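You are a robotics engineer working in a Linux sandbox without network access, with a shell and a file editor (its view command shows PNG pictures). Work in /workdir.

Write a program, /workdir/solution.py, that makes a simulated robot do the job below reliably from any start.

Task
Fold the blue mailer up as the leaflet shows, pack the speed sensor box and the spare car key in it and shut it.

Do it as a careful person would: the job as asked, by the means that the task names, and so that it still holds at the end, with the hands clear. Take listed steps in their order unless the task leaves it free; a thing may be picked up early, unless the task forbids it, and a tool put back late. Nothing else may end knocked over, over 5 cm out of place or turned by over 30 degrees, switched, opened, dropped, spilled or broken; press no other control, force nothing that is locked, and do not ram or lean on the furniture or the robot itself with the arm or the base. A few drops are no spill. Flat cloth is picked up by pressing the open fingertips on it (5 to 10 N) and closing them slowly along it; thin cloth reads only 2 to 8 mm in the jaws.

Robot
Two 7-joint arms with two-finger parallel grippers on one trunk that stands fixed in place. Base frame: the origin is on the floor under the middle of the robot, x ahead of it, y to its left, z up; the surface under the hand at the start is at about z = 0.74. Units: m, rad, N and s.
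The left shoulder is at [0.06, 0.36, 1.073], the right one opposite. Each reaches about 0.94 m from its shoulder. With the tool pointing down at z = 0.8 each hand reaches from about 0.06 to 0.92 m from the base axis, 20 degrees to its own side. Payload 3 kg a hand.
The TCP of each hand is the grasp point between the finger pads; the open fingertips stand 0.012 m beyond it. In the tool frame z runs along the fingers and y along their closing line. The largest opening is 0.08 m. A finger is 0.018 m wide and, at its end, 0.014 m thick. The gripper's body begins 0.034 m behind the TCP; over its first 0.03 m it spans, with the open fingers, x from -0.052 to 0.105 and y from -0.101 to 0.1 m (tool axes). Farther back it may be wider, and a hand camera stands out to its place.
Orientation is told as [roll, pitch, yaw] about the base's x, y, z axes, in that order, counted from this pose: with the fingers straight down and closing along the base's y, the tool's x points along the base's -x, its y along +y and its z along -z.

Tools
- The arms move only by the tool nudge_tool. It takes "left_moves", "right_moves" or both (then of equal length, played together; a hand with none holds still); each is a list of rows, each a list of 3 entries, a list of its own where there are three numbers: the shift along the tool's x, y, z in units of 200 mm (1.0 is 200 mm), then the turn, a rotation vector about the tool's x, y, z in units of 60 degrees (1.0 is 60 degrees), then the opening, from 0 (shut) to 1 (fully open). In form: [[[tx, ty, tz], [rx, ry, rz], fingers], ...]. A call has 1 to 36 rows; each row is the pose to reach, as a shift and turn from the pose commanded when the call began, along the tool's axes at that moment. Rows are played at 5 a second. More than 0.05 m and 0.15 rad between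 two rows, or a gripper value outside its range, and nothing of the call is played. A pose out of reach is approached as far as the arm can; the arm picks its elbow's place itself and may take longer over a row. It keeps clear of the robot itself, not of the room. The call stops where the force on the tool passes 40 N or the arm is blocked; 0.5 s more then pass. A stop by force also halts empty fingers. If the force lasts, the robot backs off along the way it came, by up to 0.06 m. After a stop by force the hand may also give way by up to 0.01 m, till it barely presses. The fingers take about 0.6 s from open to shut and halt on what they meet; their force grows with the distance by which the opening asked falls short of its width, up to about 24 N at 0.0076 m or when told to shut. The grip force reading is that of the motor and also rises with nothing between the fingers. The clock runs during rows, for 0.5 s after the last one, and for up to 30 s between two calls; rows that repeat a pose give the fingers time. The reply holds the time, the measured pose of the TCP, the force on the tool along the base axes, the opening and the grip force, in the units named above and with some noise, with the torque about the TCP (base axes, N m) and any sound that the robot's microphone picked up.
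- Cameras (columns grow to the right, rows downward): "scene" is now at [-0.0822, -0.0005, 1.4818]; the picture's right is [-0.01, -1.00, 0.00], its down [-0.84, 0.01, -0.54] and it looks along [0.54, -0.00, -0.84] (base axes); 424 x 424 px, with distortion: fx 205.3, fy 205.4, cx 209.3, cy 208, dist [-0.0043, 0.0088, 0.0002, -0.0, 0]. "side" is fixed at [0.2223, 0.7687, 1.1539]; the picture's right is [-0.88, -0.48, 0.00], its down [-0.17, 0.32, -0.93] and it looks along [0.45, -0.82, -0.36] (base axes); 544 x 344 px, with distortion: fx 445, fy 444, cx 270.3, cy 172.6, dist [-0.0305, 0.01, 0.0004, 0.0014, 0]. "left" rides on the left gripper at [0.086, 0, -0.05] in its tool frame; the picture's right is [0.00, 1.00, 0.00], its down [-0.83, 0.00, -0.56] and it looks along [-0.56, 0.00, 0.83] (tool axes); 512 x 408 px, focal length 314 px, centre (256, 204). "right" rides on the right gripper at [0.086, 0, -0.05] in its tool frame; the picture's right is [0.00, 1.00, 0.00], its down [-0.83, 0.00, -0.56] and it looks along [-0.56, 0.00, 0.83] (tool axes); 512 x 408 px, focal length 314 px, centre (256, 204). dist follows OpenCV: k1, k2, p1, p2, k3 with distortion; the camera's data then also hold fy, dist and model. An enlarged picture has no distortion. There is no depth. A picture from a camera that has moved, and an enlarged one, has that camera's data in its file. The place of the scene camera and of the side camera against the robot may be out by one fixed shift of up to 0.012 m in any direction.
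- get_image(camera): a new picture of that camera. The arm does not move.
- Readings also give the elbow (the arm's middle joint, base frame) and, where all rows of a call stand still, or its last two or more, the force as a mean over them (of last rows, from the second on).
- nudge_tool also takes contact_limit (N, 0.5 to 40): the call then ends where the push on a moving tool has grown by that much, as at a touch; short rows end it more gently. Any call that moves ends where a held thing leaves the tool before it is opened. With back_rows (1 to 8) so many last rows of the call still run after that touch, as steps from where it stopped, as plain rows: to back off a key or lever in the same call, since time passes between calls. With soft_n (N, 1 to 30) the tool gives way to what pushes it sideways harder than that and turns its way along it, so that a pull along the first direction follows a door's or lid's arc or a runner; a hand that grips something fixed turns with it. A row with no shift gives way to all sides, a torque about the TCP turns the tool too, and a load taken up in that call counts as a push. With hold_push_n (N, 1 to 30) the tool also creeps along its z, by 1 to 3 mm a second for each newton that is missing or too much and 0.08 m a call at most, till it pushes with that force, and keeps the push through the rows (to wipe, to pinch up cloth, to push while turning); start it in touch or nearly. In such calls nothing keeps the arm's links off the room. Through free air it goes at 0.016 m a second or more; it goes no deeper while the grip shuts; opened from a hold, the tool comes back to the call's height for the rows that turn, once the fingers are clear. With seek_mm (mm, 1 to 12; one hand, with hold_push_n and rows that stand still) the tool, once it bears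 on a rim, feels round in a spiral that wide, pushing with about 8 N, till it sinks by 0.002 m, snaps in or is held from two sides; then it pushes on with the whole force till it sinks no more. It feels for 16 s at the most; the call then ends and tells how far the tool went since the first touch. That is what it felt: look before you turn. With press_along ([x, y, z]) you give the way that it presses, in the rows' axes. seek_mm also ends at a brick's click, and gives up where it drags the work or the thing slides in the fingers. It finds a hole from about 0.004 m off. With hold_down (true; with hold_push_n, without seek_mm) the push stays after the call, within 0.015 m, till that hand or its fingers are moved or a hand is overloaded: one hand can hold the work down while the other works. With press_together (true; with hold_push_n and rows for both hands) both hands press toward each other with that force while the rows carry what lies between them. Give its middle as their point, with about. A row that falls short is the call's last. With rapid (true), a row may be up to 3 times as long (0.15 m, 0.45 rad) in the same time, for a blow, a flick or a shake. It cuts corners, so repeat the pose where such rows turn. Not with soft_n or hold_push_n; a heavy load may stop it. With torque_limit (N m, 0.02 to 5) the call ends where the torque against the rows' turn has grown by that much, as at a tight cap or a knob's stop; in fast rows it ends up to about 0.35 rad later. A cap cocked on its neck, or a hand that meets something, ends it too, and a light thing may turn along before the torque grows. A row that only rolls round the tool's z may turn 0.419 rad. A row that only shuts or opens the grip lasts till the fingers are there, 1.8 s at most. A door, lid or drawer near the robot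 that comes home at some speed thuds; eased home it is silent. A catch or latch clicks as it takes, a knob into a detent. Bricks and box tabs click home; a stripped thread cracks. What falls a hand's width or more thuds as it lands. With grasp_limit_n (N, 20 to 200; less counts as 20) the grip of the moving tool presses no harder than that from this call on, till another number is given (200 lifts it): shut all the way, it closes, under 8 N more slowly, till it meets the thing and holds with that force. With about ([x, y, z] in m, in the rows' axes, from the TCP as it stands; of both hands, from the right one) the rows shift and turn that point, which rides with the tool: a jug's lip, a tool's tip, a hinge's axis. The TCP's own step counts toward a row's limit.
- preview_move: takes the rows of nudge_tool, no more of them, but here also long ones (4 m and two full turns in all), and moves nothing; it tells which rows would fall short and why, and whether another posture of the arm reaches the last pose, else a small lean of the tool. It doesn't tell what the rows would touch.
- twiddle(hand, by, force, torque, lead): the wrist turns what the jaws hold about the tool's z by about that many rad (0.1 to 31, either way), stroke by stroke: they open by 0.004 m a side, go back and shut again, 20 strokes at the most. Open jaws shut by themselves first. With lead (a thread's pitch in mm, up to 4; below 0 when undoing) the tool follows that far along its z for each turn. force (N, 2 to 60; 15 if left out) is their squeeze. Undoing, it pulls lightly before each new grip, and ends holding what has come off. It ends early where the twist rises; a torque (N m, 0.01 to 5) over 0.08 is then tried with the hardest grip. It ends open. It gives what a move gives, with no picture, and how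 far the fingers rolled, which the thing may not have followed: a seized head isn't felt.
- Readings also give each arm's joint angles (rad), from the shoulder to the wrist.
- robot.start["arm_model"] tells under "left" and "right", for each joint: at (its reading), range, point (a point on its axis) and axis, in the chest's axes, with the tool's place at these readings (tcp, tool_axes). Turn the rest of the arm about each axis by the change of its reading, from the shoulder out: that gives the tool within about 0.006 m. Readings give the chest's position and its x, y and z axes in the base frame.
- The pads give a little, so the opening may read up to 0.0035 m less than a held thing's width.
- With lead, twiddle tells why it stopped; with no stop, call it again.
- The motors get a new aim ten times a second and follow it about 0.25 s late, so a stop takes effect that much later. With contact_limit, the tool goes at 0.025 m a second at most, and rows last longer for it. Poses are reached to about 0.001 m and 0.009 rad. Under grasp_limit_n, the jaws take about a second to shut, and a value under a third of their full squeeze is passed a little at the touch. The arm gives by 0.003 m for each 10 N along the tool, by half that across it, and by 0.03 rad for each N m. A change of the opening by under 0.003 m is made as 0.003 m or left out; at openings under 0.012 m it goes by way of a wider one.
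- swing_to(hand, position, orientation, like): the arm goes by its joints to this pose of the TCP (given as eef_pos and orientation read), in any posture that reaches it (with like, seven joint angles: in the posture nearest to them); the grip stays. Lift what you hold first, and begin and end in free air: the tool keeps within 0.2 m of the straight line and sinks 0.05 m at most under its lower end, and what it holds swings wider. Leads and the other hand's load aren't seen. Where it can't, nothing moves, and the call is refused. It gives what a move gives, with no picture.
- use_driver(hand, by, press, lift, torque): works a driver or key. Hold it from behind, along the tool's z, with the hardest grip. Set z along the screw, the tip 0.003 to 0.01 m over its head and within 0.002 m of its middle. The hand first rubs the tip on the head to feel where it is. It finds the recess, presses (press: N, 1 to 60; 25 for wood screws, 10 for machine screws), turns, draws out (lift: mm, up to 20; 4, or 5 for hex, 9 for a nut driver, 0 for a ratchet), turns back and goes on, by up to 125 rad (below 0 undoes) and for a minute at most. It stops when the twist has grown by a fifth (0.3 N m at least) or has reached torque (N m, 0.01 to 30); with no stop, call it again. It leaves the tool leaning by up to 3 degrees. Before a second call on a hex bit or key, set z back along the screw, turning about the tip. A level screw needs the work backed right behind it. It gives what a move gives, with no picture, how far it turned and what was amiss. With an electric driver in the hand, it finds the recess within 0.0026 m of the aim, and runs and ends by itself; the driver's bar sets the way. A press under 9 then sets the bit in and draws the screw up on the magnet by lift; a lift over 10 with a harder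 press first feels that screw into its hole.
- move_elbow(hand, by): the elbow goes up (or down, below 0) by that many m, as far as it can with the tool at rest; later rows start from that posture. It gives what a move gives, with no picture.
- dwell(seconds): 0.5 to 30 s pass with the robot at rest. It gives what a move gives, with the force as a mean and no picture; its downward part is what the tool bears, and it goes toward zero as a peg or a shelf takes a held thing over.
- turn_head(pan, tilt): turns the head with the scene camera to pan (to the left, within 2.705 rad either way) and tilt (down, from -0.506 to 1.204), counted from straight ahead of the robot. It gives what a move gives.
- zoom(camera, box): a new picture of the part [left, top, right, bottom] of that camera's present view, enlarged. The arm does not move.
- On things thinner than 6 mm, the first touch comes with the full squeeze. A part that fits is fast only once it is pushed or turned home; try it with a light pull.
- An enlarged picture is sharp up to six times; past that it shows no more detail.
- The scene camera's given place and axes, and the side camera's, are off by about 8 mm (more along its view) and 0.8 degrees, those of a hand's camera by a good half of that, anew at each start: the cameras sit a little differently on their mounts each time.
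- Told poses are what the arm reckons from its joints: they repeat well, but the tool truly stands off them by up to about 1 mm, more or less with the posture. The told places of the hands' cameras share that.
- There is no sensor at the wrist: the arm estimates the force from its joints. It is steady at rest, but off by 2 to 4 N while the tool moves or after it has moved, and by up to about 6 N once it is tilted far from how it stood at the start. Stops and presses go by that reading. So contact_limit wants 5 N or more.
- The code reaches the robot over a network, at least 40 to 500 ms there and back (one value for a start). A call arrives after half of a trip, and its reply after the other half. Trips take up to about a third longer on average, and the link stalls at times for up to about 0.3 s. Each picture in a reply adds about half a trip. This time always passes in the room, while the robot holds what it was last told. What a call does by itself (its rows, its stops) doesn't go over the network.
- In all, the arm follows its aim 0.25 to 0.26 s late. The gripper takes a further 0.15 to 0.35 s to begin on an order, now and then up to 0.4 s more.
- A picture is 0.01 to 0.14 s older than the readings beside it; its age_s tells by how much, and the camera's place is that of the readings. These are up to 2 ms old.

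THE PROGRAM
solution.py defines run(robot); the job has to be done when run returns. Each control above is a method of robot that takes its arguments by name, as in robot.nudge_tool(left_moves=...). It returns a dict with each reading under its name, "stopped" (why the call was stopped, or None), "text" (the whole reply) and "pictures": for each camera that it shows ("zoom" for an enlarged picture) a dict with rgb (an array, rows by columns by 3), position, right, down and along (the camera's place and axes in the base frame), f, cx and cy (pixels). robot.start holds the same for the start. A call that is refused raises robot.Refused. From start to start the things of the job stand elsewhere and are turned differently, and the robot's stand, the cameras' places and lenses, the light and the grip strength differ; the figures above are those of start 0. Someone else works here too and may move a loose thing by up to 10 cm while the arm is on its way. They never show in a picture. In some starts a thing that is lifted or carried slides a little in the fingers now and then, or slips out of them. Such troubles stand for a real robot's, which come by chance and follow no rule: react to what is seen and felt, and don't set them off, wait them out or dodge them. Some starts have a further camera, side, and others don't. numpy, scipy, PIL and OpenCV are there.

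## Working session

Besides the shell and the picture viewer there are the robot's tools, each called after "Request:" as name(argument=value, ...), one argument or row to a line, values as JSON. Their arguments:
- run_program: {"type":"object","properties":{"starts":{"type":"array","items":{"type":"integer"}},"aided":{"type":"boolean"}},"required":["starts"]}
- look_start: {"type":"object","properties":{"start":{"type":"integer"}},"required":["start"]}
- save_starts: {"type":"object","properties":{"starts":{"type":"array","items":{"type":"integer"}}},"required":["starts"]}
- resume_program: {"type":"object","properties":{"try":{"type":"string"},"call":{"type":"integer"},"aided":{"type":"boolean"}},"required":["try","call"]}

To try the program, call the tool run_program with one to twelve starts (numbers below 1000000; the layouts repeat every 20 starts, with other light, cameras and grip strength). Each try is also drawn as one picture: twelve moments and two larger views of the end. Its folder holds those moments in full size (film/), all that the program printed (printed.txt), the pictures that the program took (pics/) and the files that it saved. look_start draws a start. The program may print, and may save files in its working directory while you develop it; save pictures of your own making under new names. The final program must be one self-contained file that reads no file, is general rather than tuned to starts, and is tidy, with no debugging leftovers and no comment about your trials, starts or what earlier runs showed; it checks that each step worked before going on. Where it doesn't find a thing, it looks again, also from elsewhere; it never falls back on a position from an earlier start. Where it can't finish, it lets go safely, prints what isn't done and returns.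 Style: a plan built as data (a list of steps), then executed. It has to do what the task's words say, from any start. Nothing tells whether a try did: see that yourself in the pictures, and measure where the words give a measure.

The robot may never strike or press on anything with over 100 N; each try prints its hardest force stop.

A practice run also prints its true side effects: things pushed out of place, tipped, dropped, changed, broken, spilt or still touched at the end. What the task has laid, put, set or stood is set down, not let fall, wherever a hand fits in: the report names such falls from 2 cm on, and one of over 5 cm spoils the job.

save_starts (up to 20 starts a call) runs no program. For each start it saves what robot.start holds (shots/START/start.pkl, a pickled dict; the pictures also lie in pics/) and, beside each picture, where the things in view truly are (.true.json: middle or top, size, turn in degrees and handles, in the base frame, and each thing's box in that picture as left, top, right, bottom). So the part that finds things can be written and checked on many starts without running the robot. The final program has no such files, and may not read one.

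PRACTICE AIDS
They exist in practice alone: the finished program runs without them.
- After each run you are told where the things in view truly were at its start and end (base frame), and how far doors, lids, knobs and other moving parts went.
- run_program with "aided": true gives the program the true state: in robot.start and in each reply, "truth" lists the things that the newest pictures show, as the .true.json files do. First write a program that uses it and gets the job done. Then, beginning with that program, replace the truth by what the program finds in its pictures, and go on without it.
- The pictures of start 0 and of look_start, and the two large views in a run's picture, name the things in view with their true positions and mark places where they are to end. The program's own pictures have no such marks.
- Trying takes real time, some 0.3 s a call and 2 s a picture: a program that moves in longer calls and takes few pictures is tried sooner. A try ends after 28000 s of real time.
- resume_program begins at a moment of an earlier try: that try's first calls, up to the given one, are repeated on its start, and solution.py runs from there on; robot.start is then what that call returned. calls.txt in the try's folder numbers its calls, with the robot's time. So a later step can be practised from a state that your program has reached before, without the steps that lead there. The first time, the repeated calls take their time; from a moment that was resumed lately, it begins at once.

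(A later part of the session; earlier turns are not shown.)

View /workdir/pics/ends097.png

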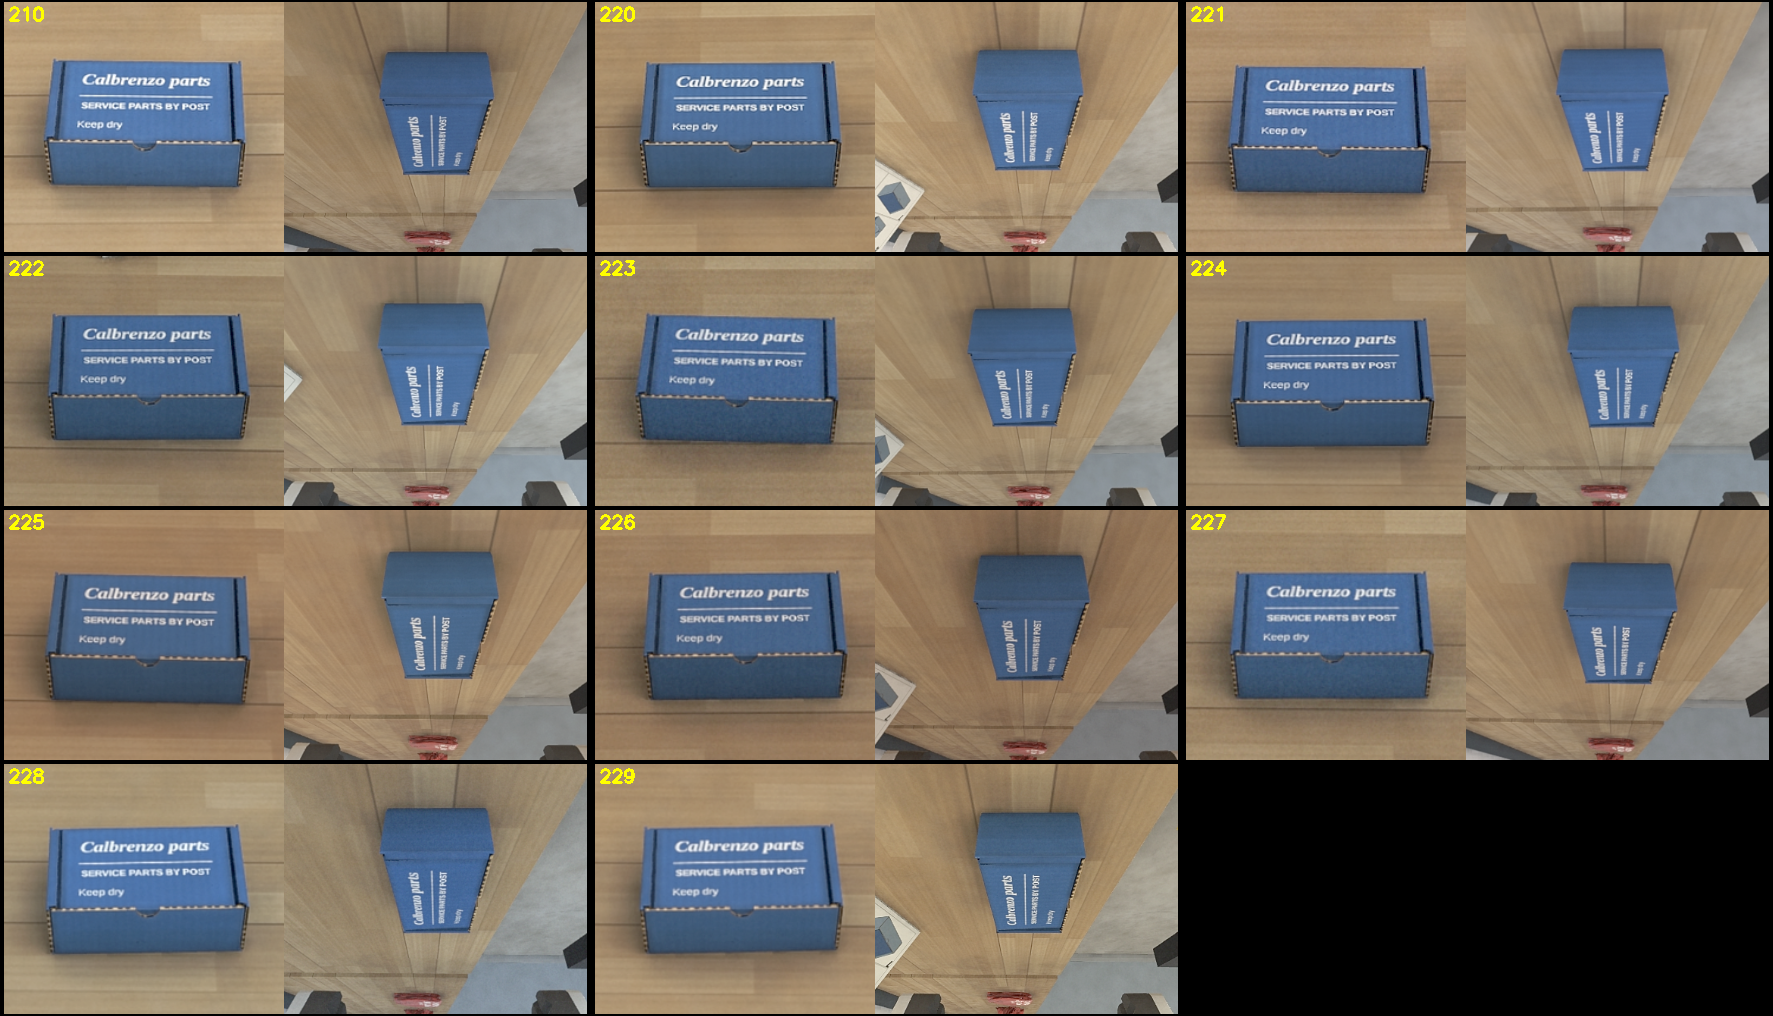

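Request:
run_program(
  starts=[231,232,233,234,235,236,237,238,239],
)

```text
start 231: the program ran to its end; ended at 753 s after 341 calls; force stops 0; side effects: speed sensor box was let fall 3 cm into its place; picture: runs/098_start231/film.png
truly, at the start (base frame, m): blue mailer middle [0.661, 0.151, 0.741], turned -151.0 degrees; speed sensor box middle [0.617, 0.321, 0.75], turned -169.0 degrees; blue mailer inside top [0.663, 0.148, 0.743], turned -151.0 degrees; spare car key middle [0.633, -0.133, 0.748], turned 80.0 degrees; blue mailer right inner wall middle [0.498, 0.062, 0.741], turned to -0.0 degrees (shut 90.0, open 0.0); blue mailer right back ear middle [0.606, 0.029, 0.741], turned to 0.0 degrees (shut 90.0, open 0.0); blue mailer right lid wing middle [0.653, -0.039, 0.741], turned to 0.0 degrees (shut 90.0, open 0.0); blue mailer right wall top middle [0.527, 0.077, 0.741], turned to -0.0 degrees (shut 90.0, open 0.0); blue mailer right front ear middle [0.528, 0.17, 0.741], turned to -0.0 degrees (shut 90.0, open 0.0); blue mailer front wall middle [0.622, 0.223, 0.741], turned to 0.0 degrees (shut 90.0, open 0.0); blue mailer right outer wall middle [0.557, 0.094, 0.741], turned to -0.0 degrees (shut 90.0, open 0.0); blue mailer left front ear middle [0.716, 0.274, 0.741], turned to -0.0 degrees (shut 90.0, open 0.0); blue mailer back wall middle [0.701, 0.079, 0.741], turned to -0.0 degrees (shut 90.0, open 0.0); blue mailer lid middle [0.739, 0.009, 0.741], turned to -0.0 degrees (shut 90.0, open 0.0); blue mailer tuck flap middle [0.777, -0.058, 0.741], turned to -0.0 degrees (shut 90.0, open 0.0); blue mailer left outer wall middle [0.765, 0.209, 0.741], turned to -0.0 degrees (shut 90.0, open 0.0)
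truly, at the end (base frame, m): blue mailer middle [0.6, 0.008, 0.741], turned -85.0 degrees; speed sensor box middle [0.629, 0.0, 0.753], turned 95.0 degrees; blue mailer inside top [0.604, 0.008, 0.743], turned -85.0 degrees; spare car key middle [0.589, 0.006, 0.751], turned 94.0 degrees; blue mailer left wall top middle [0.593, 0.093, 0.803], turned to 85.5 degrees (shut 90.0, open 0.0); blue mailer left front ear middle [0.564, 0.09, 0.771], turned to 89.4 degrees (shut 90.0, open 0.0); blue mailer left outer wall middle [0.593, 0.096, 0.772], turned to 89.6 degrees (shut 90.0, open 0.0); blue mailer right wall top middle [0.608, -0.077, 0.803], turned to 84.7 degrees (shut 90.0, open 0.0); blue mailer left inner wall middle [0.593, 0.089, 0.773], turned to 93.8 degrees (shut 90.0, open 0.0); blue mailer left lid wing middle [0.595, 0.084, 0.778], turned to 92.5 degrees (shut 90.0, open 0.0); blue mailer left back ear middle [0.621, 0.095, 0.77], turned to 89.5 degrees (shut 90.0, open 0.0); blue mailer right front ear middle [0.578, -0.08, 0.771], turned to 89.4 degrees (shut 90.0, open 0.0); blue mailer right outer wall middle [0.608, -0.081, 0.772], turned to 89.6 degrees (shut 90.0, open 0.0); blue mailer right inner wall middle [0.607, -0.073, 0.773], turned to 94.6 degrees (shut 90.0, open 0.0); blue mailer right lid wing middle [0.608, -0.067, 0.778], turned to 94.8 degrees (shut 90.0, open 0.0); blue mailer right back ear middle [0.636, -0.075, 0.77], turned to 89.5 degrees (shut 90.0, open 0.0)
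truly, parts that move: blue mailer right inner wall turns from 90 (shut) to 0 (open) degrees: -0 at the start, -0 to 104.8 on the way, 94.6 at the end; blue mailer right back ear turns from 90 (shut) to 0 (open) degrees: 0 at the start, -37.1 to 151.4 on the way, 89.5 at the end; blue mailer right lid wing turns from 90 (shut) to 0 (open) degrees: 0 at the start, -1.5 to 162.5 on the way, 94.8 at the end; blue mailer right wall top turns from 90 (shut) to 0 (open) degrees: -0 at the start, -0.3 to 98.5 on the way, 84.7 at the end; blue mailer right front ear turns from 90 (shut) to 0 (open) degrees: -0 at the start, -1.3 to 161.4 on the way, 89.4 at the end; blue mailer front wall turns from 90 (shut) to 0 (open) degrees: 0 at the start, -2.5 to 134.9 on the way, 89.2 at the end; blue mailer right outer wall turns from 90 (shut) to 0 (open) degrees: -0 at the start, -0.1 to 90.3 on the way, 89.6 at the end; blue mailer left front ear turns from 90 (shut) to 0 (open) degrees: -0 at the start, -1.3 to 158.8 on the way, 89.4 at the end
The mailer is folded, packed and shut.

start 232: the program ran to its end; ended at 792 s after 344 calls; force stops 0; side effects: speed sensor box was let fall 3 cm into its place; picture: runs/098_start232/film.png
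truly, at the start (base frame, m): blue mailer middle [0.635, -0.064, 0.741], turned -135.0 degrees; speed sensor box middle [0.699, 0.252, 0.75], turned -32.0 degrees; blue mailer inside top [0.638, -0.067, 0.743], turned -135.0 degrees; spare car key middle [0.666, -0.342, 0.748], turned -131.0 degrees; blue mailer right back ear middle [0.615, -0.197, 0.741], turned to 0.0 degrees (shut 90.0, open 0.0); blue mailer right lid wing middle [0.679, -0.25, 0.741], turned to 0.0 degrees (shut 90.0, open 0.0); blue mailer right wall top middle [0.526, -0.172, 0.741], turned to -0.0 degrees (shut 90.0, open 0.0); blue mailer right inner wall middle [0.503, -0.195, 0.741], turned to -0.0 degrees (shut 90.0, open 0.0); blue mailer right outer wall middle [0.55, -0.148, 0.741], turned to -0.0 degrees (shut 90.0, open 0.0); blue mailer back wall middle [0.693, -0.123, 0.741], turned to -0.0 degrees (shut 90.0, open 0.0); blue mailer lid middle [0.749, -0.18, 0.741], turned to -0.0 degrees (shut 90.0, open 0.0); blue mailer right front ear middle [0.502, -0.082, 0.741], turned to -0.0 degrees (shut 90.0, open 0.0); blue mailer tuck flap middle [0.803, -0.234, 0.741], turned to -0.0 degrees (shut 90.0, open 0.0); blue mailer left front ear middle [0.655, 0.069, 0.741], turned to -0.0 degrees (shut 90.0, open 0.0); blue mailer front wall middle [0.578, -0.006, 0.741], turned to 0.0 degrees (shut 90.0, open 0.0); blue mailer left back ear middle [0.768, -0.046, 0.741], turned to 0.0 degrees (shut 90.0, open 0.0)
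truly, at the end (base frame, m): blue mailer middle [0.595, 0.002, 0.741], turned -88.0 degrees; speed sensor box middle [0.623, -0.009, 0.753], turned -88.0 degrees; blue mailer inside top [0.599, 0.002, 0.743], turned -88.0 degrees; spare car key middle [0.584, 0.0, 0.751], turned -89.0 degrees; blue mailer left wall top middle [0.592, 0.087, 0.803], turned to 81.6 degrees (shut 90.0, open 0.0); blue mailer right wall top middle [0.599, -0.084, 0.803], turned to 83.3 degrees (shut 90.0, open 0.0); blue mailer left outer wall middle [0.592, 0.09, 0.772], turned to 89.6 degrees (shut 90.0, open 0.0); blue mailer right outer wall middle [0.599, -0.087, 0.772], turned to 89.6 degrees (shut 90.0, open 0.0); blue mailer left front ear middle [0.563, 0.085, 0.771], turned to 89.5 degrees (shut 90.0, open 0.0); blue mailer right front ear middle [0.569, -0.085, 0.771], turned to 89.4 degrees (shut 90.0, open 0.0); blue mailer left inner wall middle [0.592, 0.083, 0.774], turned to 97.6 degrees (shut 90.0, open 0.0); blue mailer left back ear middle [0.62, 0.088, 0.77], turned to 89.5 degrees (shut 90.0, open 0.0); blue mailer left lid wing middle [0.594, 0.077, 0.778], turned to 93.0 degrees (shut 90.0, open 0.0); blue mailer right inner wall middle [0.598, -0.08, 0.774], turned to 95.9 degrees (shut 90.0, open 0.0); blue mailer right lid wing middle [0.599, -0.074, 0.778], turned to 94.3 degrees (shut 90.0, open 0.0); blue mailer right back ear middle [0.627, -0.082, 0.77], turned to 89.5 degrees (shut 90.0, open 0.0)
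truly, parts that move: blue mailer right back ear turns from 90 (shut) to 0 (open) degrees: 0 at the start, -36 to 150.6 on the way, 89.5 at the end; blue mailer right lid wing turns from 90 (shut) to 0 (open) degrees: 0 at the start, -1.5 to 162.4 on the way, 94.3 at the end; blue mailer right wall top turns from 90 (shut) to 0 (open) degrees: -0 at the start, -0.3 to 98.5 on the way, 83.3 at the end; blue mailer right inner wall turns from 90 (shut) to 0 (open) degrees: -0 at the start, -0 to 105.8 on the way, 95.9 at the end; blue mailer right outer wall turns from 90 (shut) to 0 (open) degrees: -0 at the start, -0.2 to 90 on the way, 89.6 at the end; blue mailer back wall turns from 90 (shut) to 0 (open) degrees: -0 at the start, -0.4 to 150.5 on the way, 91.2 at the end; blue mailer lid turns from 90 (shut) to 0 (open) degrees: -0 at the start, -4.1 to 91.5 on the way, 91.5 at the end; blue mailer right front ear turns from 90 (shut) to 0 (open) degrees: -0 at the start, -0.6 to 161.9 on the way, 89.4 at the end
The mailer is folded, packed and shut.

start 233: the program ran to its end; ended at 767 s after 354 calls; force stops 0; side effects: speed sensor box was let fall 3 cm into its place; picture: runs/098_start233/film.png
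truly, at the start (base frame, m): blue mailer middle [0.565, 0.118, 0.741], turned -58.0 degrees; speed sensor box middle [0.69, 0.396, 0.75], turned 127.0 degrees; blue mailer inside top [0.568, 0.121, 0.743], turned -58.0 degrees; spare car key middle [0.61, -0.276, 0.748], turned 0.0 degrees; blue mailer right front ear middle [0.553, -0.015, 0.741], turned to -0.0 degrees (shut 90.0, open 0.0); blue mailer left lid wing middle [0.651, 0.288, 0.741], turned to 0.0 degrees (shut 90.0, open 0.0); blue mailer right inner wall middle [0.663, -0.039, 0.741], turned to -0.0 degrees (shut 90.0, open 0.0); blue mailer left back ear middle [0.577, 0.252, 0.741], turned to 0.0 degrees (shut 90.0, open 0.0); blue mailer right wall top middle [0.646, -0.011, 0.741], turned to -0.0 degrees (shut 90.0, open 0.0); blue mailer right outer wall middle [0.628, 0.017, 0.741], turned to -0.0 degrees (shut 90.0, open 0.0); blue mailer lid middle [0.703, 0.204, 0.741], turned to -0.0 degrees (shut 90.0, open 0.0); blue mailer left wall top middle [0.484, 0.248, 0.741], turned to -0.0 degrees (shut 90.0, open 0.0); blue mailer left outer wall middle [0.502, 0.22, 0.741], turned to -0.0 degrees (shut 90.0, open 0.0); blue mailer left inner wall middle [0.467, 0.276, 0.741], turned to -0.0 degrees (shut 90.0, open 0.0); blue mailer back wall middle [0.635, 0.162, 0.741], turned to -0.0 degrees (shut 90.0, open 0.0); blue mailer tuck flap middle [0.768, 0.245, 0.741], turned to -0.0 degrees (shut 90.0, open 0.0)
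truly, at the end (base frame, m): blue mailer middle [0.591, 0.001, 0.741], turned -90.0 degrees; speed sensor box middle [0.619, -0.01, 0.753], turned 90.0 degrees; blue mailer inside top [0.595, 0.001, 0.743], turned -90.0 degrees; spare car key middle [0.581, -0.001, 0.751], turned 89.0 degrees; blue mailer right wall top middle [0.591, -0.085, 0.803], turned to 80.4 degrees (shut 90.0, open 0.0); blue mailer left wall top middle [0.591, 0.086, 0.803], turned to 80.2 degrees (shut 90.0, open 0.0); blue mailer right front ear middle [0.562, -0.085, 0.771], turned to 89.5 degrees (shut 90.0, open 0.0); blue mailer left front ear middle [0.562, 0.086, 0.771], turned to 89.5 degrees (shut 90.0, open 0.0); blue mailer right outer wall middle [0.591, -0.088, 0.772], turned to 89.6 degrees (shut 90.0, open 0.0); blue mailer left outer wall middle [0.591, 0.089, 0.772], turned to 89.6 degrees (shut 90.0, open 0.0); blue mailer right inner wall middle [0.591, -0.081, 0.774], turned to 98.8 degrees (shut 90.0, open 0.0); blue mailer left inner wall middle [0.591, 0.082, 0.774], turned to 99.0 degrees (shut 90.0, open 0.0); blue mailer left lid wing middle [0.592, 0.077, 0.778], turned to 91.9 degrees (shut 90.0, open 0.0); blue mailer right lid wing middle [0.592, -0.074, 0.778], turned to 94.8 degrees (shut 90.0, open 0.0); blue mailer right back ear middle [0.619, -0.084, 0.77], turned to 89.5 degrees (shut 90.0, open 0.0); blue mailer left back ear middle [0.619, 0.086, 0.77], turned to 89.5 degrees (shut 90.0, open 0.0)
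truly, parts that move: blue mailer right front ear turns from 90 (shut) to 0 (open) degrees: -0 at the start, -0.7 to 161.8 on the way, 89.5 at the end; blue mailer left lid wing turns from 90 (shut) to 0 (open) degrees: 0 at the start, -1.1 to 159.9 on the way, 91.9 at the end; blue mailer right inner wall turns from 90 (shut) to 0 (open) degrees: -0 at the start, -0 to 109.7 on the way, 98.8 at the end; blue mailer left back ear turns from 90 (shut) to 0 (open) degrees: 0 at the start, -36.8 to 151.3 on the way, 89.5 at the end; blue mailer right wall top turns from 90 (shut) to 0 (open) degrees: -0 at the start, -0.3 to 96.9 on the way, 80.4 at the end; blue mailer right outer wall turns from 90 (shut) to 0 (open) degrees: -0 at the start, -0.1 to 90 on the way, 89.6 at the end; blue mailer lid turns from 90 (shut) to 0 (open) degrees: -0 at the start, -4.1 to 91.5 on the way, 91.5 at the end; blue mailer left wall top turns from 90 (shut) to 0 (open) degrees: -0 at the start, -0 to 98.6 on the way, 80.2 at the end
The mailer is folded, packed and shut.

start 234: the program ran to its end; ended at 778 s after 363 calls; force stops 0; side effects: speed sensor box was let fall 3 cm into its place; picture: runs/098_start234/film.png
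truly, at the start (base frame, m): blue mailer middle [0.624, -0.086, 0.741], turned -100.0 degrees; speed sensor box middle [0.709, 0.259, 0.75], turned -161.0 degrees; blue mailer inside top [0.628, -0.087, 0.743], turned -100.0 degrees; spare car key middle [0.793, -0.319, 0.748], turned -53.0 degrees; blue mailer left inner wall middle [0.656, 0.097, 0.741], turned to -0.0 degrees (shut 90.0, open 0.0); blue mailer left wall top middle [0.651, 0.064, 0.741], turned to -0.0 degrees (shut 90.0, open 0.0); blue mailer left front ear middle [0.563, 0.034, 0.741], turned to -0.0 degrees (shut 90.0, open 0.0); blue mailer left outer wall middle [0.645, 0.031, 0.741], turned to -0.0 degrees (shut 90.0, open 0.0); blue mailer left back ear middle [0.722, 0.006, 0.741], turned to 0.0 degrees (shut 90.0, open 0.0); blue mailer front wall middle [0.544, -0.072, 0.741], turned to 0.0 degrees (shut 90.0, open 0.0); blue mailer left lid wing middle [0.801, -0.017, 0.741], turned to 0.0 degrees (shut 90.0, open 0.0); blue mailer back wall middle [0.705, -0.101, 0.741], turned to -0.0 degrees (shut 90.0, open 0.0); blue mailer lid middle [0.784, -0.115, 0.741], turned to -0.0 degrees (shut 90.0, open 0.0); blue mailer right front ear middle [0.526, -0.178, 0.741], turned to -0.0 degrees (shut 90.0, open 0.0); blue mailer right outer wall middle [0.603, -0.204, 0.741], turned to -0.0 degrees (shut 90.0, open 0.0); blue mailer right back ear middle [0.685, -0.206, 0.741], turned to 0.0 degrees (shut 90.0, open 0.0)
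truly, at the end (base frame, m): blue mailer middle [0.606, 0.003, 0.741], turned -88.0 degrees; speed sensor box middle [0.634, -0.009, 0.753], turned 91.0 degrees; blue mailer inside top [0.61, 0.003, 0.743], turned -88.0 degrees; spare car key middle [0.595, 0.001, 0.751], turned 91.0 degrees; blue mailer left wall top middle [0.602, 0.088, 0.803], turned to 82.9 degrees (shut 90.0, open 0.0); blue mailer right wall top middle [0.609, -0.083, 0.803], turned to 85.4 degrees (shut 90.0, open 0.0); blue mailer left outer wall middle [0.602, 0.091, 0.772], turned to 89.6 degrees (shut 90.0, open 0.0); blue mailer left back ear middle [0.631, 0.089, 0.77], turned to 89.5 degrees (shut 90.0, open 0.0); blue mailer right outer wall middle [0.609, -0.086, 0.772], turned to 89.6 degrees (shut 90.0, open 0.0); blue mailer left inner wall middle [0.602, 0.084, 0.774], turned to 96.4 degrees (shut 90.0, open 0.0); blue mailer left front ear middle [0.573, 0.086, 0.771], turned to 89.4 degrees (shut 90.0, open 0.0); blue mailer left lid wing middle [0.604, 0.078, 0.778], turned to 93.0 degrees (shut 90.0, open 0.0); blue mailer right front ear middle [0.58, -0.084, 0.771], turned to 89.4 degrees (shut 90.0, open 0.0); blue mailer right inner wall middle [0.609, -0.079, 0.773], turned to 93.9 degrees (shut 90.0, open 0.0); blue mailer right back ear middle [0.637, -0.081, 0.77], turned to 89.5 degrees (shut 90.0, open 0.0); blue mailer right lid wing middle [0.61, -0.072, 0.778], turned to 95.1 degrees (shut 90.0, open 0.0)
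truly, parts that move: blue mailer left inner wall turns from 90 (shut) to 0 (open) degrees: -0 at the start, -0 to 100.6 on the way, 96.4 at the end; blue mailer left wall top turns from 90 (shut) to 0 (open) degrees: -0 at the start, -0 to 99.1 on the way, 82.9 at the end; blue mailer left front ear turns from 90 (shut) to 0 (open) degrees: -0 at the start, -0.5 to 160.9 on the way, 89.4 at the end; blue mailer left outer wall turns from 90 (shut) to 0 (open) degrees: -0 at the start, -0 to 90.3 on the way, 89.6 at the end; blue mailer left back ear turns from 90 (shut) to 0 (open) degrees: 0 at the start, -32.9 to 151.1 on the way, 89.5 at the end; blue mailer front wall turns from 90 (shut) to 0 (open) degrees: 0 at the start, -2.1 to 133.5 on the way, 89.2 at the end; blue mailer left lid wing turns from 90 (shut) to 0 (open) degrees: 0 at the start, -1.2 to 161 on the way, 93 at the end; blue mailer back wall turns from 90 (shut) to 0 (open) degrees: -0 at the start, -0.4 to 149.7 on the way, 91.2 at the end
Trouble at 'fold over and lock the right wall': the right outer stands at -2 degrees
The mailer is folded, packed and shut.

start 235: the program ran to its end; ended at 745 s after 343 calls; force stops 0; side effects: speed sensor box was let fall 3 cm into its place; picture: runs/098_start235/film.png
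truly, at the start (base frame, m): blue mailer middle [0.587, -0.152, 0.741], turned -117.0 degrees; speed sensor box middle [0.568, 0.156, 0.75], turned -147.0 degrees; blue mailer inside top [0.591, -0.154, 0.743], turned -117.0 degrees; spare car key middle [0.542, -0.442, 0.748], turned -51.0 degrees; blue mailer left front ear middle [0.565, -0.019, 0.741], turned to -0.0 degrees (shut 90.0, open 0.0); blue mailer left wall top middle [0.657, -0.016, 0.741], turned to -0.0 degrees (shut 90.0, open 0.0); blue mailer left outer wall middle [0.642, -0.046, 0.741], turned to -0.0 degrees (shut 90.0, open 0.0); blue mailer left inner wall middle [0.672, 0.013, 0.741], turned to -0.0 degrees (shut 90.0, open 0.0); blue mailer front wall middle [0.515, -0.114, 0.741], turned to 0.0 degrees (shut 90.0, open 0.0); blue mailer right inner wall middle [0.502, -0.317, 0.741], turned to -0.0 degrees (shut 90.0, open 0.0); blue mailer right wall top middle [0.517, -0.288, 0.741], turned to -0.0 degrees (shut 90.0, open 0.0); blue mailer right back ear middle [0.61, -0.284, 0.741], turned to 0.0 degrees (shut 90.0, open 0.0); blue mailer right outer wall middle [0.533, -0.258, 0.741], turned to -0.0 degrees (shut 90.0, open 0.0); blue mailer left back ear middle [0.708, -0.093, 0.741], turned to 0.0 degrees (shut 90.0, open 0.0); blue mailer right lid wing middle [0.686, -0.315, 0.741], turned to 0.0 degrees (shut 90.0, open 0.0); blue mailer right front ear middle [0.466, -0.211, 0.741], turned to -0.0 degrees (shut 90.0, open 0.0)
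truly, at the end (base frame, m): blue mailer middle [0.609, -0.002, 0.741], turned -91.0 degrees; speed sensor box middle [0.638, -0.009, 0.753], turned 89.0 degrees; blue mailer inside top [0.613, -0.002, 0.743], turned -91.0 degrees; spare car key middle [0.599, -0.002, 0.751], turned 89.0 degrees; blue mailer right wall top middle [0.608, -0.087, 0.803], turned to 82.7 degrees (shut 90.0, open 0.0); blue mailer left wall top middle [0.61, 0.084, 0.803], turned to 84.3 degrees (shut 90.0, open 0.0); blue mailer right outer wall middle [0.608, -0.09, 0.772], turned to 89.6 degrees (shut 90.0, open 0.0); blue mailer right front ear middle [0.579, -0.086, 0.771], turned to 89.4 degrees (shut 90.0, open 0.0); blue mailer left outer wall middle [0.61, 0.087, 0.772], turned to 89.6 degrees (shut 90.0, open 0.0); blue mailer left front ear middle [0.581, 0.084, 0.771], turned to 89.4 degrees (shut 90.0, open 0.0); blue mailer right inner wall middle [0.608, -0.083, 0.774], turned to 96.6 degrees (shut 90.0, open 0.0); blue mailer left inner wall middle [0.61, 0.08, 0.774], turned to 95.0 degrees (shut 90.0, open 0.0); blue mailer right lid wing middle [0.61, -0.077, 0.778], turned to 95.2 degrees (shut 90.0, open 0.0); blue mailer right back ear middle [0.637, -0.087, 0.77], turned to 89.5 degrees (shut 90.0, open 0.0); blue mailer left lid wing middle [0.612, 0.075, 0.778], turned to 92.1 degrees (shut 90.0, open 0.0); blue mailer left back ear middle [0.639, 0.083, 0.77], turned to 89.5 degrees (shut 90.0, open 0.0)
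truly, parts that move: blue mailer left front ear turns from 90 (shut) to 0 (open) degrees: -0 at the start, -1.3 to 157.9 on the way, 89.4 at the end; blue mailer left wall top turns from 90 (shut) to 0 (open) degrees: -0 at the start, -0 to 99 on the way, 84.3 at the end; blue mailer left outer wall turns from 90 (shut) to 0 (open) degrees: -0 at the start, -0 to 90.2 on the way, 89.6 at the end; blue mailer left inner wall turns from 90 (shut) to 0 (open) degrees: -0 at the start, -0 to 98.2 on the way, 95 at the end; blue mailer front wall turns from 90 (shut) to 0 (open) degrees: 0 at the start, -2.5 to 134.9 on the way, 89.3 at the end; blue mailer right inner wall turns from 90 (shut) to 0 (open) degrees: -0 at the start, -0 to 103.9 on the way, 96.6 at the end; blue mailer right wall top turns from 90 (shut) to 0 (open) degrees: -0 at the start, -0.3 to 95.9 on the way, 82.7 at the end; blue mailer right back ear turns from 90 (shut) to 0 (open) degrees: 0 at the start, -32.3 to 150.4 on the way, 89.5 at the end
The mailer is folded, packed and shut.

start 236: the program ran to its end; ended at 835 s after 397 calls; force stops 1, the hardest at 40 N; side effects: speed sensor box was let fall 3 cm into its place; picture: runs/098_start236/film.png
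truly, at the start (base frame, m): blue mailer middle [0.715, 0.102, 0.741], turned 37.0 degrees; speed sensor box middle [0.834, 0.367, 0.75], turned -4.0 degrees; blue mailer inside top [0.713, 0.105, 0.743], turned 37.0 degrees; spare car key middle [0.659, -0.177, 0.748], turned 143.0 degrees; blue mailer left inner wall middle [0.567, -0.01, 0.741], turned to -0.0 degrees (shut 90.0, open 0.0); blue mailer left wall top middle [0.593, 0.01, 0.741], turned to -0.0 degrees (shut 90.0, open 0.0); blue mailer left outer wall middle [0.62, 0.03, 0.741], turned to -0.0 degrees (shut 90.0, open 0.0); blue mailer left front ear middle [0.678, -0.027, 0.741], turned to -0.0 degrees (shut 90.0, open 0.0); blue mailer left back ear middle [0.581, 0.101, 0.741], turned to 0.0 degrees (shut 90.0, open 0.0); blue mailer front wall middle [0.765, 0.037, 0.741], turned to 0.0 degrees (shut 90.0, open 0.0); blue mailer left lid wing middle [0.538, 0.171, 0.741], turned to 0.0 degrees (shut 90.0, open 0.0); blue mailer back wall middle [0.666, 0.168, 0.741], turned to -0.0 degrees (shut 90.0, open 0.0)
truly, at the end (base frame, m): blue mailer middle [0.601, 0.0, 0.741], turned -89.0 degrees; speed sensor box middle [0.628, -0.007, 0.753], turned 90.0 degrees; blue mailer inside top [0.605, 0.0, 0.743], turned -89.0 degrees; spare car key middle [0.59, 0.001, 0.751], turned -90.0 degrees; blue mailer right wall top middle [0.603, -0.085, 0.803], turned to 80.3 degrees (shut 90.0, open 0.0); blue mailer left wall top middle [0.6, 0.085, 0.803], turned to 84.1 degrees (shut 90.0, open 0.0); blue mailer right outer wall middle [0.603, -0.088, 0.772], turned to 89.6 degrees (shut 90.0, open 0.0); blue mailer left outer wall middle [0.6, 0.089, 0.772], turned to 89.6 degrees (shut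 90.0, open 0.0); blue mailer right back ear middle [0.631, -0.085, 0.77], turned to 89.5 degrees (shut 90.0, open 0.0); blue mailer right inner wall middle [0.603, -0.081, 0.774], turned to 98.9 degrees (shut 90.0, open 0.0); blue mailer left back ear middle [0.628, 0.086, 0.77], turned to 89.5 degrees (shut 90.0, open 0.0); blue mailer right front ear middle [0.573, -0.085, 0.771], turned to 89.5 degrees (shut 90.0, open 0.0); blue mailer left inner wall middle [0.6, 0.082, 0.774], turned to 95.2 degrees (shut 90.0, open 0.0); blue mailer left front ear middle [0.571, 0.085, 0.771], turned to 89.4 degrees (shut 90.0, open 0.0); blue mailer right lid wing middle [0.604, -0.075, 0.778], turned to 94.7 degrees (shut 90.0, open 0.0); blue mailer left lid wing middle [0.601, 0.076, 0.778], turned to 92.2 degrees (shut 90.0, open 0.0)
truly, parts that move: blue mailer left inner wall turns from 90 (shut) to 0 (open) degrees: -0 at the start, -0 to 101.6 on the way, 95.2 at the end; blue mailer left wall top turns from 90 (shut) to 0 (open) degrees: -0 at the start, -0 to 98.5 on the way, 84.1 at the end; blue mailer left outer wall turns from 90 (shut) to 0 (open) degrees: -0 at the start, -0.8 to 90.3 on the way, 89.6 at the end; blue mailer left front ear turns from 90 (shut) to 0 (open) degrees: -0 at the start, -0.1 to 160.1 on the way, 89.4 at the end; blue mailer left back ear turns from 90 (shut) to 0 (open) degrees: 0 at the start, -33.1 to 150.5 on the way, 89.5 at the end; blue mailer front wall turns from 90 (shut) to 0 (open) degrees: 0 at the start, -2.2 to 134.2 on the way, 89.2 at the end; blue mailer left lid wing turns from 90 (shut) to 0 (open) degrees: 0 at the start, -1 to 161.5 on the way, 92.2 at the end; blue mailer back wall turns from 90 (shut) to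 0 (open) degrees: -0 at the start, -0.4 to 149.7 on the way, 91.2 at the end
Trouble at 'fold over and lock the right wall': stopped in row 5 (right hand): the force on the tool passed its limit at 40 N (the readings are from after the stop); the commanded pose is now the measured one
Trouble at 'pack the speed sensor box': the speed sensor box slides in the fingers
The mailer is folded, packed and shut.

start 237: the program ran to its end; ended at 777 s after 342 calls; force stops 0; side effects: speed sensor box was let fall 3 cm into its place; picture: runs/098_start237/film.png
truly, at the start (base frame, m): blue mailer middle [0.588, 0.063, 0.741], turned -89.0 degrees; speed sensor box middle [0.503, 0.408, 0.75], turned 7.0 degrees; blue mailer inside top [0.592, 0.063, 0.743], turned -89.0 degrees; spare car key middle [0.597, -0.227, 0.748], turned -106.0 degrees; blue mailer right inner wall middle [0.59, -0.123, 0.741], turned to -0.0 degrees (shut 90.0, open 0.0); blue mailer right wall top middle [0.589, -0.09, 0.741], turned to -0.0 degrees (shut 90.0, open 0.0); blue mailer right outer wall middle [0.589, -0.056, 0.741], turned to -0.0 degrees (shut 90.0, open 0.0); blue mailer right front ear middle [0.508, -0.046, 0.741], turned to -0.0 degrees (shut 90.0, open 0.0); blue mailer left front ear middle [0.506, 0.169, 0.741], turned to -0.0 degrees (shut 90.0, open 0.0); blue mailer right back ear middle [0.669, -0.044, 0.741], turned to 0.0 degrees (shut 90.0, open 0.0); blue mailer left inner wall middle [0.585, 0.248, 0.741], turned to -0.0 degrees (shut 90.0, open 0.0); blue mailer left wall top middle [0.586, 0.215, 0.741], turned to -0.0 degrees (shut 90.0, open 0.0); blue mailer left outer wall middle [0.586, 0.182, 0.741], turned to -0.0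 degrees (shut 90.0, open 0.0); blue mailer front wall middle [0.506, 0.062, 0.741], turned to 0.0 degrees (shut 90.0, open 0.0); blue mailer right lid wing middle [0.751, -0.035, 0.741], turned to 0.0 degrees (shut 90.0, open 0.0); blue mailer back wall middle [0.67, 0.064, 0.741], turned to -0.0 degrees (shut 90.0, open 0.0)
truly, at the end (base frame, m): blue mailer middle [0.598, 0.004, 0.741], turned -87.0 degrees; speed sensor box middle [0.627, -0.005, 0.753], turned -87.0 degrees; blue mailer inside top [0.602, 0.004, 0.743], turned -87.0 degrees; spare car key middle [0.588, 0.003, 0.751], turned -87.0 degrees; blue mailer left wall top middle [0.593, 0.089, 0.803], turned to 83.2 degrees (shut 90.0, open 0.0); blue mailer right wall top middle [0.603, -0.081, 0.803], turned to 80.9 degrees (shut 90.0, open 0.0); blue mailer left front ear middle [0.564, 0.087, 0.771], turned to 89.4 degrees (shut 90.0, open 0.0); blue mailer left outer wall middle [0.593, 0.092, 0.772], turned to 89.6 degrees (shut 90.0, open 0.0); blue mailer right front ear middle [0.574, -0.083, 0.771], turned to 89.5 degrees (shut 90.0, open 0.0); blue mailer left inner wall middle [0.594, 0.085, 0.774], turned to 96.1 degrees (shut 90.0, open 0.0); blue mailer left lid wing middle [0.595, 0.08, 0.778], turned to 92.7 degrees (shut 90.0, open 0.0); blue mailer right outer wall middle [0.603, -0.085, 0.772], turned to 89.6 degrees (shut 90.0, open 0.0); blue mailer left back ear middle [0.622, 0.09, 0.77], turned to 89.5 degrees (shut 90.0, open 0.0); blue mailer right inner wall middle [0.603, -0.077, 0.774], turned to 98.3 degrees (shut 90.0, open 0.0); blue mailer right lid wing middle [0.604, -0.071, 0.778], turned to 94.2 degrees (shut 90.0, open 0.0); blue mailer right back ear middle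 [0.632, -0.08, 0.77], turned to 89.5 degrees (shut 90.0, open 0.0)
truly, parts that move: blue mailer right inner wall turns from 90 (shut) to 0 (open) degrees: -0 at the start, -0 to 107.3 on the way, 98.3 at the end; blue mailer right wall top turns from 90 (shut) to 0 (open) degrees: -0 at the start, -0.3 to 98.3 on the way, 80.9 at the end; blue mailer right outer wall turns from 90 (shut) to 0 (open) degrees: -0 at the start, -0 to 90 on the way, 89.6 at the end; blue mailer right front ear turns from 90 (shut) to 0 (open) degrees: -0 at the start, -0.1 to 160.9 on the way, 89.5 at the end; blue mailer left front ear turns from 90 (shut) to 0 (open) degrees: -0 at the start, -0.1 to 161.5 on the way, 89.4 at the end; blue mailer right back ear turns from 90 (shut) to 0 (open) degrees: 0 at the start, -35.9 to 152.3 on the way, 89.5 at the end; blue mailer left inner wall turns from 90 (shut) to 0 (open) degrees: -0 at the start, -0 to 106.8 on the way, 96.1 at the end; blue mailer left wall top turns from 90 (shut) to 0 (open) degrees: -0 at the start, -0 to 98.4 on the way, 83.2 at the end
The mailer is folded, packed and shut.

start 238: the program ran to its end; ended at 829 s after 342 calls; force stops 0; side effects: speed sensor box was let fall 3 cm into its place; picture: runs/098_start238/film.png
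truly, at the start (base frame, m): blue mailer middle [0.56, -0.096, 0.741], turned -95.0 degrees; speed sensor box middle [0.507, 0.266, 0.75], turned 135.0 degrees; blue mailer inside top [0.564, -0.096, 0.743], turned -95.0 degrees; spare car key middle [0.65, -0.37, 0.748], turned -165.0 degrees; blue mailer left inner wall middle [0.576, 0.089, 0.741], turned to -0.0 degrees (shut 90.0, open 0.0); blue mailer left wall top middle [0.574, 0.056, 0.741], turned to -0.0 degrees (shut 90.0, open 0.0); blue mailer left front ear middle [0.489, 0.018, 0.741], turned to -0.0 degrees (shut 90.0, open 0.0); blue mailer left outer wall middle [0.571, 0.022, 0.741], turned to -0.0 degrees (shut 90.0, open 0.0); blue mailer left back ear middle [0.65, 0.004, 0.741], turned to 0.0 degrees (shut 90.0, open 0.0); blue mailer right inner wall middle [0.544, -0.281, 0.741], turned to -0.0 degrees (shut 90.0, open 0.0); blue mailer front wall middle [0.479, -0.089, 0.741], turned to 0.0 degrees (shut 90.0, open 0.0); blue mailer right wall top middle [0.547, -0.248, 0.741], turned to -0.0 degrees (shut 90.0, open 0.0); blue mailer right outer wall middle [0.55, -0.215, 0.741], turned to -0.0 degrees (shut 90.0, open 0.0); blue mailer back wall middle [0.642, -0.103, 0.741], turned to -0.0 degrees (shut 90.0, open 0.0); blue mailer left lid wing middle [0.731, -0.011, 0.741], turned to 0.0 degrees (shut 90.0, open 0.0); blue mailer right front ear middle [0.471, -0.196, 0.741], turned to -0.0 degrees (shut 90.0, open 0.0)
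truly, at the end (base frame, m): blue mailer middle [0.594, 0.003, 0.741], turned -88.0 degrees; speed sensor box middle [0.623, -0.008, 0.753], turned 92.0 degrees; blue mailer inside top [0.598, 0.003, 0.743], turned -88.0 degrees; spare car key middle [0.584, 0.002, 0.751], turned -88.0 degrees; blue mailer left wall top middle [0.59, 0.088, 0.803], turned to 80.7 degrees (shut 90.0, open 0.0); blue mailer right wall top middle [0.597, -0.082, 0.803], turned to 81.0 degrees (shut 90.0, open 0.0); blue mailer left front ear middle [0.561, 0.087, 0.771], turned to 89.5 degrees (shut 90.0, open 0.0); blue mailer left outer wall middle [0.59, 0.091, 0.772], turned to 89.6 degrees (shut 90.0, open 0.0); blue mailer right front ear middle [0.568, -0.083, 0.771], turned to 89.5 degrees (shut 90.0, open 0.0); blue mailer left inner wall middle [0.591, 0.084, 0.774], turned to 98.6 degrees (shut 90.0, open 0.0); blue mailer right outer wall middle [0.598, -0.086, 0.772], turned to 89.6 degrees (shut 90.0, open 0.0); blue mailer left lid wing middle [0.592, 0.078, 0.778], turned to 93.3 degrees (shut 90.0, open 0.0); blue mailer left back ear middle [0.619, 0.089, 0.77], turned to 89.5 degrees (shut 90.0, open 0.0); blue mailer right inner wall middle [0.597, -0.079, 0.774], turned to 98.2 degrees (shut 90.0, open 0.0); blue mailer right lid wing middle [0.598, -0.072, 0.778], turned to 94.6 degrees (shut 90.0, open 0.0); blue mailer right back ear middle [0.626, -0.081, 0.77], turned to 89.5 degrees (shut 90.0, open 0.0)
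truly, parts that move: blue mailer left inner wall turns from 90 (shut) to 0 (open) degrees: -0 at the start, -0 to 107.2 on the way, 98.6 at the end; blue mailer left wall top turns from 90 (shut) to 0 (open) degrees: -0 at the start, -0 to 99 on the way, 80.7 at the end; blue mailer left front ear turns from 90 (shut) to 0 (open) degrees: -0 at the start, -2.2 to 159.3 on the way, 89.5 at the end; blue mailer left outer wall turns from 90 (shut) to 0 (open) degrees: -0 at the start, -0 to 90.2 on the way, 89.6 at the end; blue mailer left back ear turns from 90 (shut) to 0 (open) degrees: 0 at the start, -37.6 to 149.5 on the way, 89.5 at the end; blue mailer right inner wall turns from 90 (shut) to 0 (open) degrees: -0 at the start, -0 to 107.1 on the way, 98.2 at the end; blue mailer front wall turns from 90 (shut) to 0 (open) degrees: 0 at the start, -2.4 to 135.5 on the way, 89.3 at the end; blue mailer right wall top turns from 90 (shut) to 0 (open) degrees: -0 at the start, -0.3 to 97.3 on the way, 81 at the end
The mailer is folded, packed and shut.

start 239: the program ran to its end; ended at 751 s after 345 calls; force stops 0; side effects: speed sensor box was let fall 3 cm into its place; picture: runs/098_start239/film.png
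truly, at the start (base frame, m): blue mailer middle [0.532, 0.103, 0.741], turned -76.0 degrees; speed sensor box middle [0.684, 0.356, 0.75], turned 66.0 degrees; blue mailer inside top [0.536, 0.104, 0.743], turned -76.0 degrees; spare car key middle [0.482, -0.115, 0.748], turned 36.0 degrees; blue mailer right inner wall middle [0.579, -0.077, 0.741], turned to -0.0 degrees (shut 90.0, open 0.0); blue mailer right wall top middle [0.57, -0.045, 0.741], turned to -0.0 degrees (shut 90.0, open 0.0); blue mailer right outer wall middle [0.562, -0.012, 0.741], turned to -0.0 degrees (shut 90.0, open 0.0); blue mailer right front ear middle [0.481, -0.021, 0.741], turned to -0.0 degrees (shut 90.0, open 0.0); blue mailer right back ear middle [0.637, 0.019, 0.741], turned to 0.0 degrees (shut 90.0, open 0.0); blue mailer right lid wing middle [0.715, 0.047, 0.741], turned to 0.0 degrees (shut 90.0, open 0.0); blue mailer left inner wall middle [0.486, 0.283, 0.741], turned to -0.0 degrees (shut 90.0, open 0.0); blue mailer left wall top middle [0.494, 0.251, 0.741], turned to -0.0 degrees (shut 90.0, open 0.0); blue mailer front wall middle [0.453, 0.083, 0.741], turned to 0.0 degrees (shut 90.0, open 0.0); blue mailer back wall middle [0.612, 0.124, 0.741], turned to -0.0 degrees (shut 90.0, open 0.0); blue mailer left outer wall middle [0.503, 0.218, 0.741], turned to -0.0 degrees (shut 90.0, open 0.0); blue mailer left front ear middle [0.428, 0.187, 0.741], turned to -0.0 degrees (shut 90.0, open 0.0)
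truly, at the end (base frame, m): blue mailer middle [0.595, 0.0, 0.741], turned -93.0 degrees; speed sensor box middle [0.622, -0.013, 0.753], turned 86.0 degrees; blue mailer inside top [0.599, 0.0, 0.743], turned -93.0 degrees; spare car key middle [0.583, 0.0, 0.751], turned 86.0 degrees; blue mailer right wall top middle [0.591, -0.085, 0.803], turned to 80.1 degrees (shut 90.0, open 0.0); blue mailer left wall top middle [0.599, 0.085, 0.803], turned to 83.2 degrees (shut 90.0, open 0.0); blue mailer left front ear middle [0.57, 0.086, 0.771], turned to 89.4 degrees (shut 90.0, open 0.0); blue mailer right front ear middle [0.562, -0.084, 0.771], turned to 89.5 degrees (shut 90.0, open 0.0); blue mailer right outer wall middle [0.591, -0.088, 0.772], turned to 89.6 degrees (shut 90.0, open 0.0); blue mailer left outer wall middle [0.599, 0.088, 0.772], turned to 89.6 degrees (shut 90.0, open 0.0); blue mailer right inner wall middle [0.591, -0.081, 0.774], turned to 99.1 degrees (shut 90.0, open 0.0); blue mailer left inner wall middle [0.599, 0.081, 0.774], turned to 96.0 degrees (shut 90.0, open 0.0); blue mailer right lid wing middle [0.593, -0.075, 0.778], turned to 94.5 degrees (shut 90.0, open 0.0); blue mailer left lid wing middle [0.6, 0.076, 0.778], turned to 92.9 degrees (shut 90.0, open 0.0); blue mailer right back ear middle [0.619, -0.086, 0.77], turned to 89.5 degrees (shut 90.0, open 0.0); blue mailer left back ear middle [0.627, 0.084, 0.77], turned to 89.5 degrees (shut 90.0, open 0.0)
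truly, parts that move: blue mailer right inner wall turns from 90 (shut) to 0 (open) degrees: -0 at the start, -0 to 108.2 on the way, 99.1 at the end; blue mailer right wall top turns from 90 (shut) to 0 (open) degrees: -0 at the start, -0.3 to 98 on the way, 80.1 at the end; blue mailer right outer wall turns from 90 (shut) to 0 (open) degrees: -0 at the start, -0 to 89.8 on the way, 89.6 at the end; blue mailer right front ear turns from 90 (shut) to 0 (open) degrees: -0 at the start, -1.4 to 162.4 on the way, 89.5 at the end; blue mailer right back ear turns from 90 (shut) to 0 (open) degrees: 0 at the start, -37.3 to 149.8 on the way, 89.5 at the end; blue mailer right lid wing turns from 90 (shut) to 0 (open) degrees: 0 at the start, -1.3 to 162.3 on the way, 94.5 at the end; blue mailer left inner wall turns from 90 (shut) to 0 (open) degrees: -0 at the start, -0 to 101.9 on the way, 96 at the end; blue mailer left wall top turns from 90 (shut) to 0 (open) degrees: -0 at the start, -0 to 98.9 on the way, 83.2 at the end
The mailer is folded, packed and shut.
```

```bash
cd /workdir
python3 - <<'E'
import glob,cv2,numpy as np
T=[]
for d in sorted(glob.glob('/workdir/runs/098_*')):
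    z=cv2.imread(sorted(glob.glob(d+'/pics/*_zoom.png'))[-1]); r=cv2.imread(sorted(glob.glob(d+'/pics/*_right.png'))[-1])
    h,w=z.shape[:2]; z=z[int(.35*h):int(.85*h),int(.22*w):int(.78*w)]
    a=np.hstack([cv2.resize(z,(280,250)),cv2.resize(r[:330,56:456],(303,250))]); a=np.uint8(255*(a/255)**0.7)
    cv2.putText(a,d[-3:],(4,18),0,0.6,(0,255,255),2); T.append(np.pad(a,((2,2),(4,4),(0,0))))
cv2.imwrite('/workdir/pics/ends098.png',np.vstack([np.hstack(T[i:i+3]) for i in range(0,9,3)]))
E
cmp solution.py runs/098_start239/solution.py && cmp solution.py runs/097_start220/solution.py && echo "same file"; grep -n "truth\|open(\|imwrite\|pickle" solution.py; grep -n "print(" solution.py; grep -H Trouble runs/097_*/printed.txt runs/098_*/printed.txt | cut -c1-170
```

```text
same file
1378:            print(f"Trouble at '{step.aim}': {trouble}")
1390:            print("Not done:", "; ".join(rest.aim for rest in PLAN[index:]))
1392:    print("The mailer is folded, packed and shut.")
runs/097_start225/printed.txt:Trouble at 'pack the speed sensor box': the speed sensor box slides in the fingers
runs/098_start234/printed.txt:Trouble at 'fold over and lock the right wall': the right outer stands at -2 degrees
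runs/098_start236/printed.txt:Trouble at 'fold over and lock the right wall': stopped in row 5 (right hand): the force on the tool passed its limit at 40 N (the readings 
runs/098_start236/printed.txt:Trouble at 'pack the speed sensor box': the speed sensor box slides in the fingers
```

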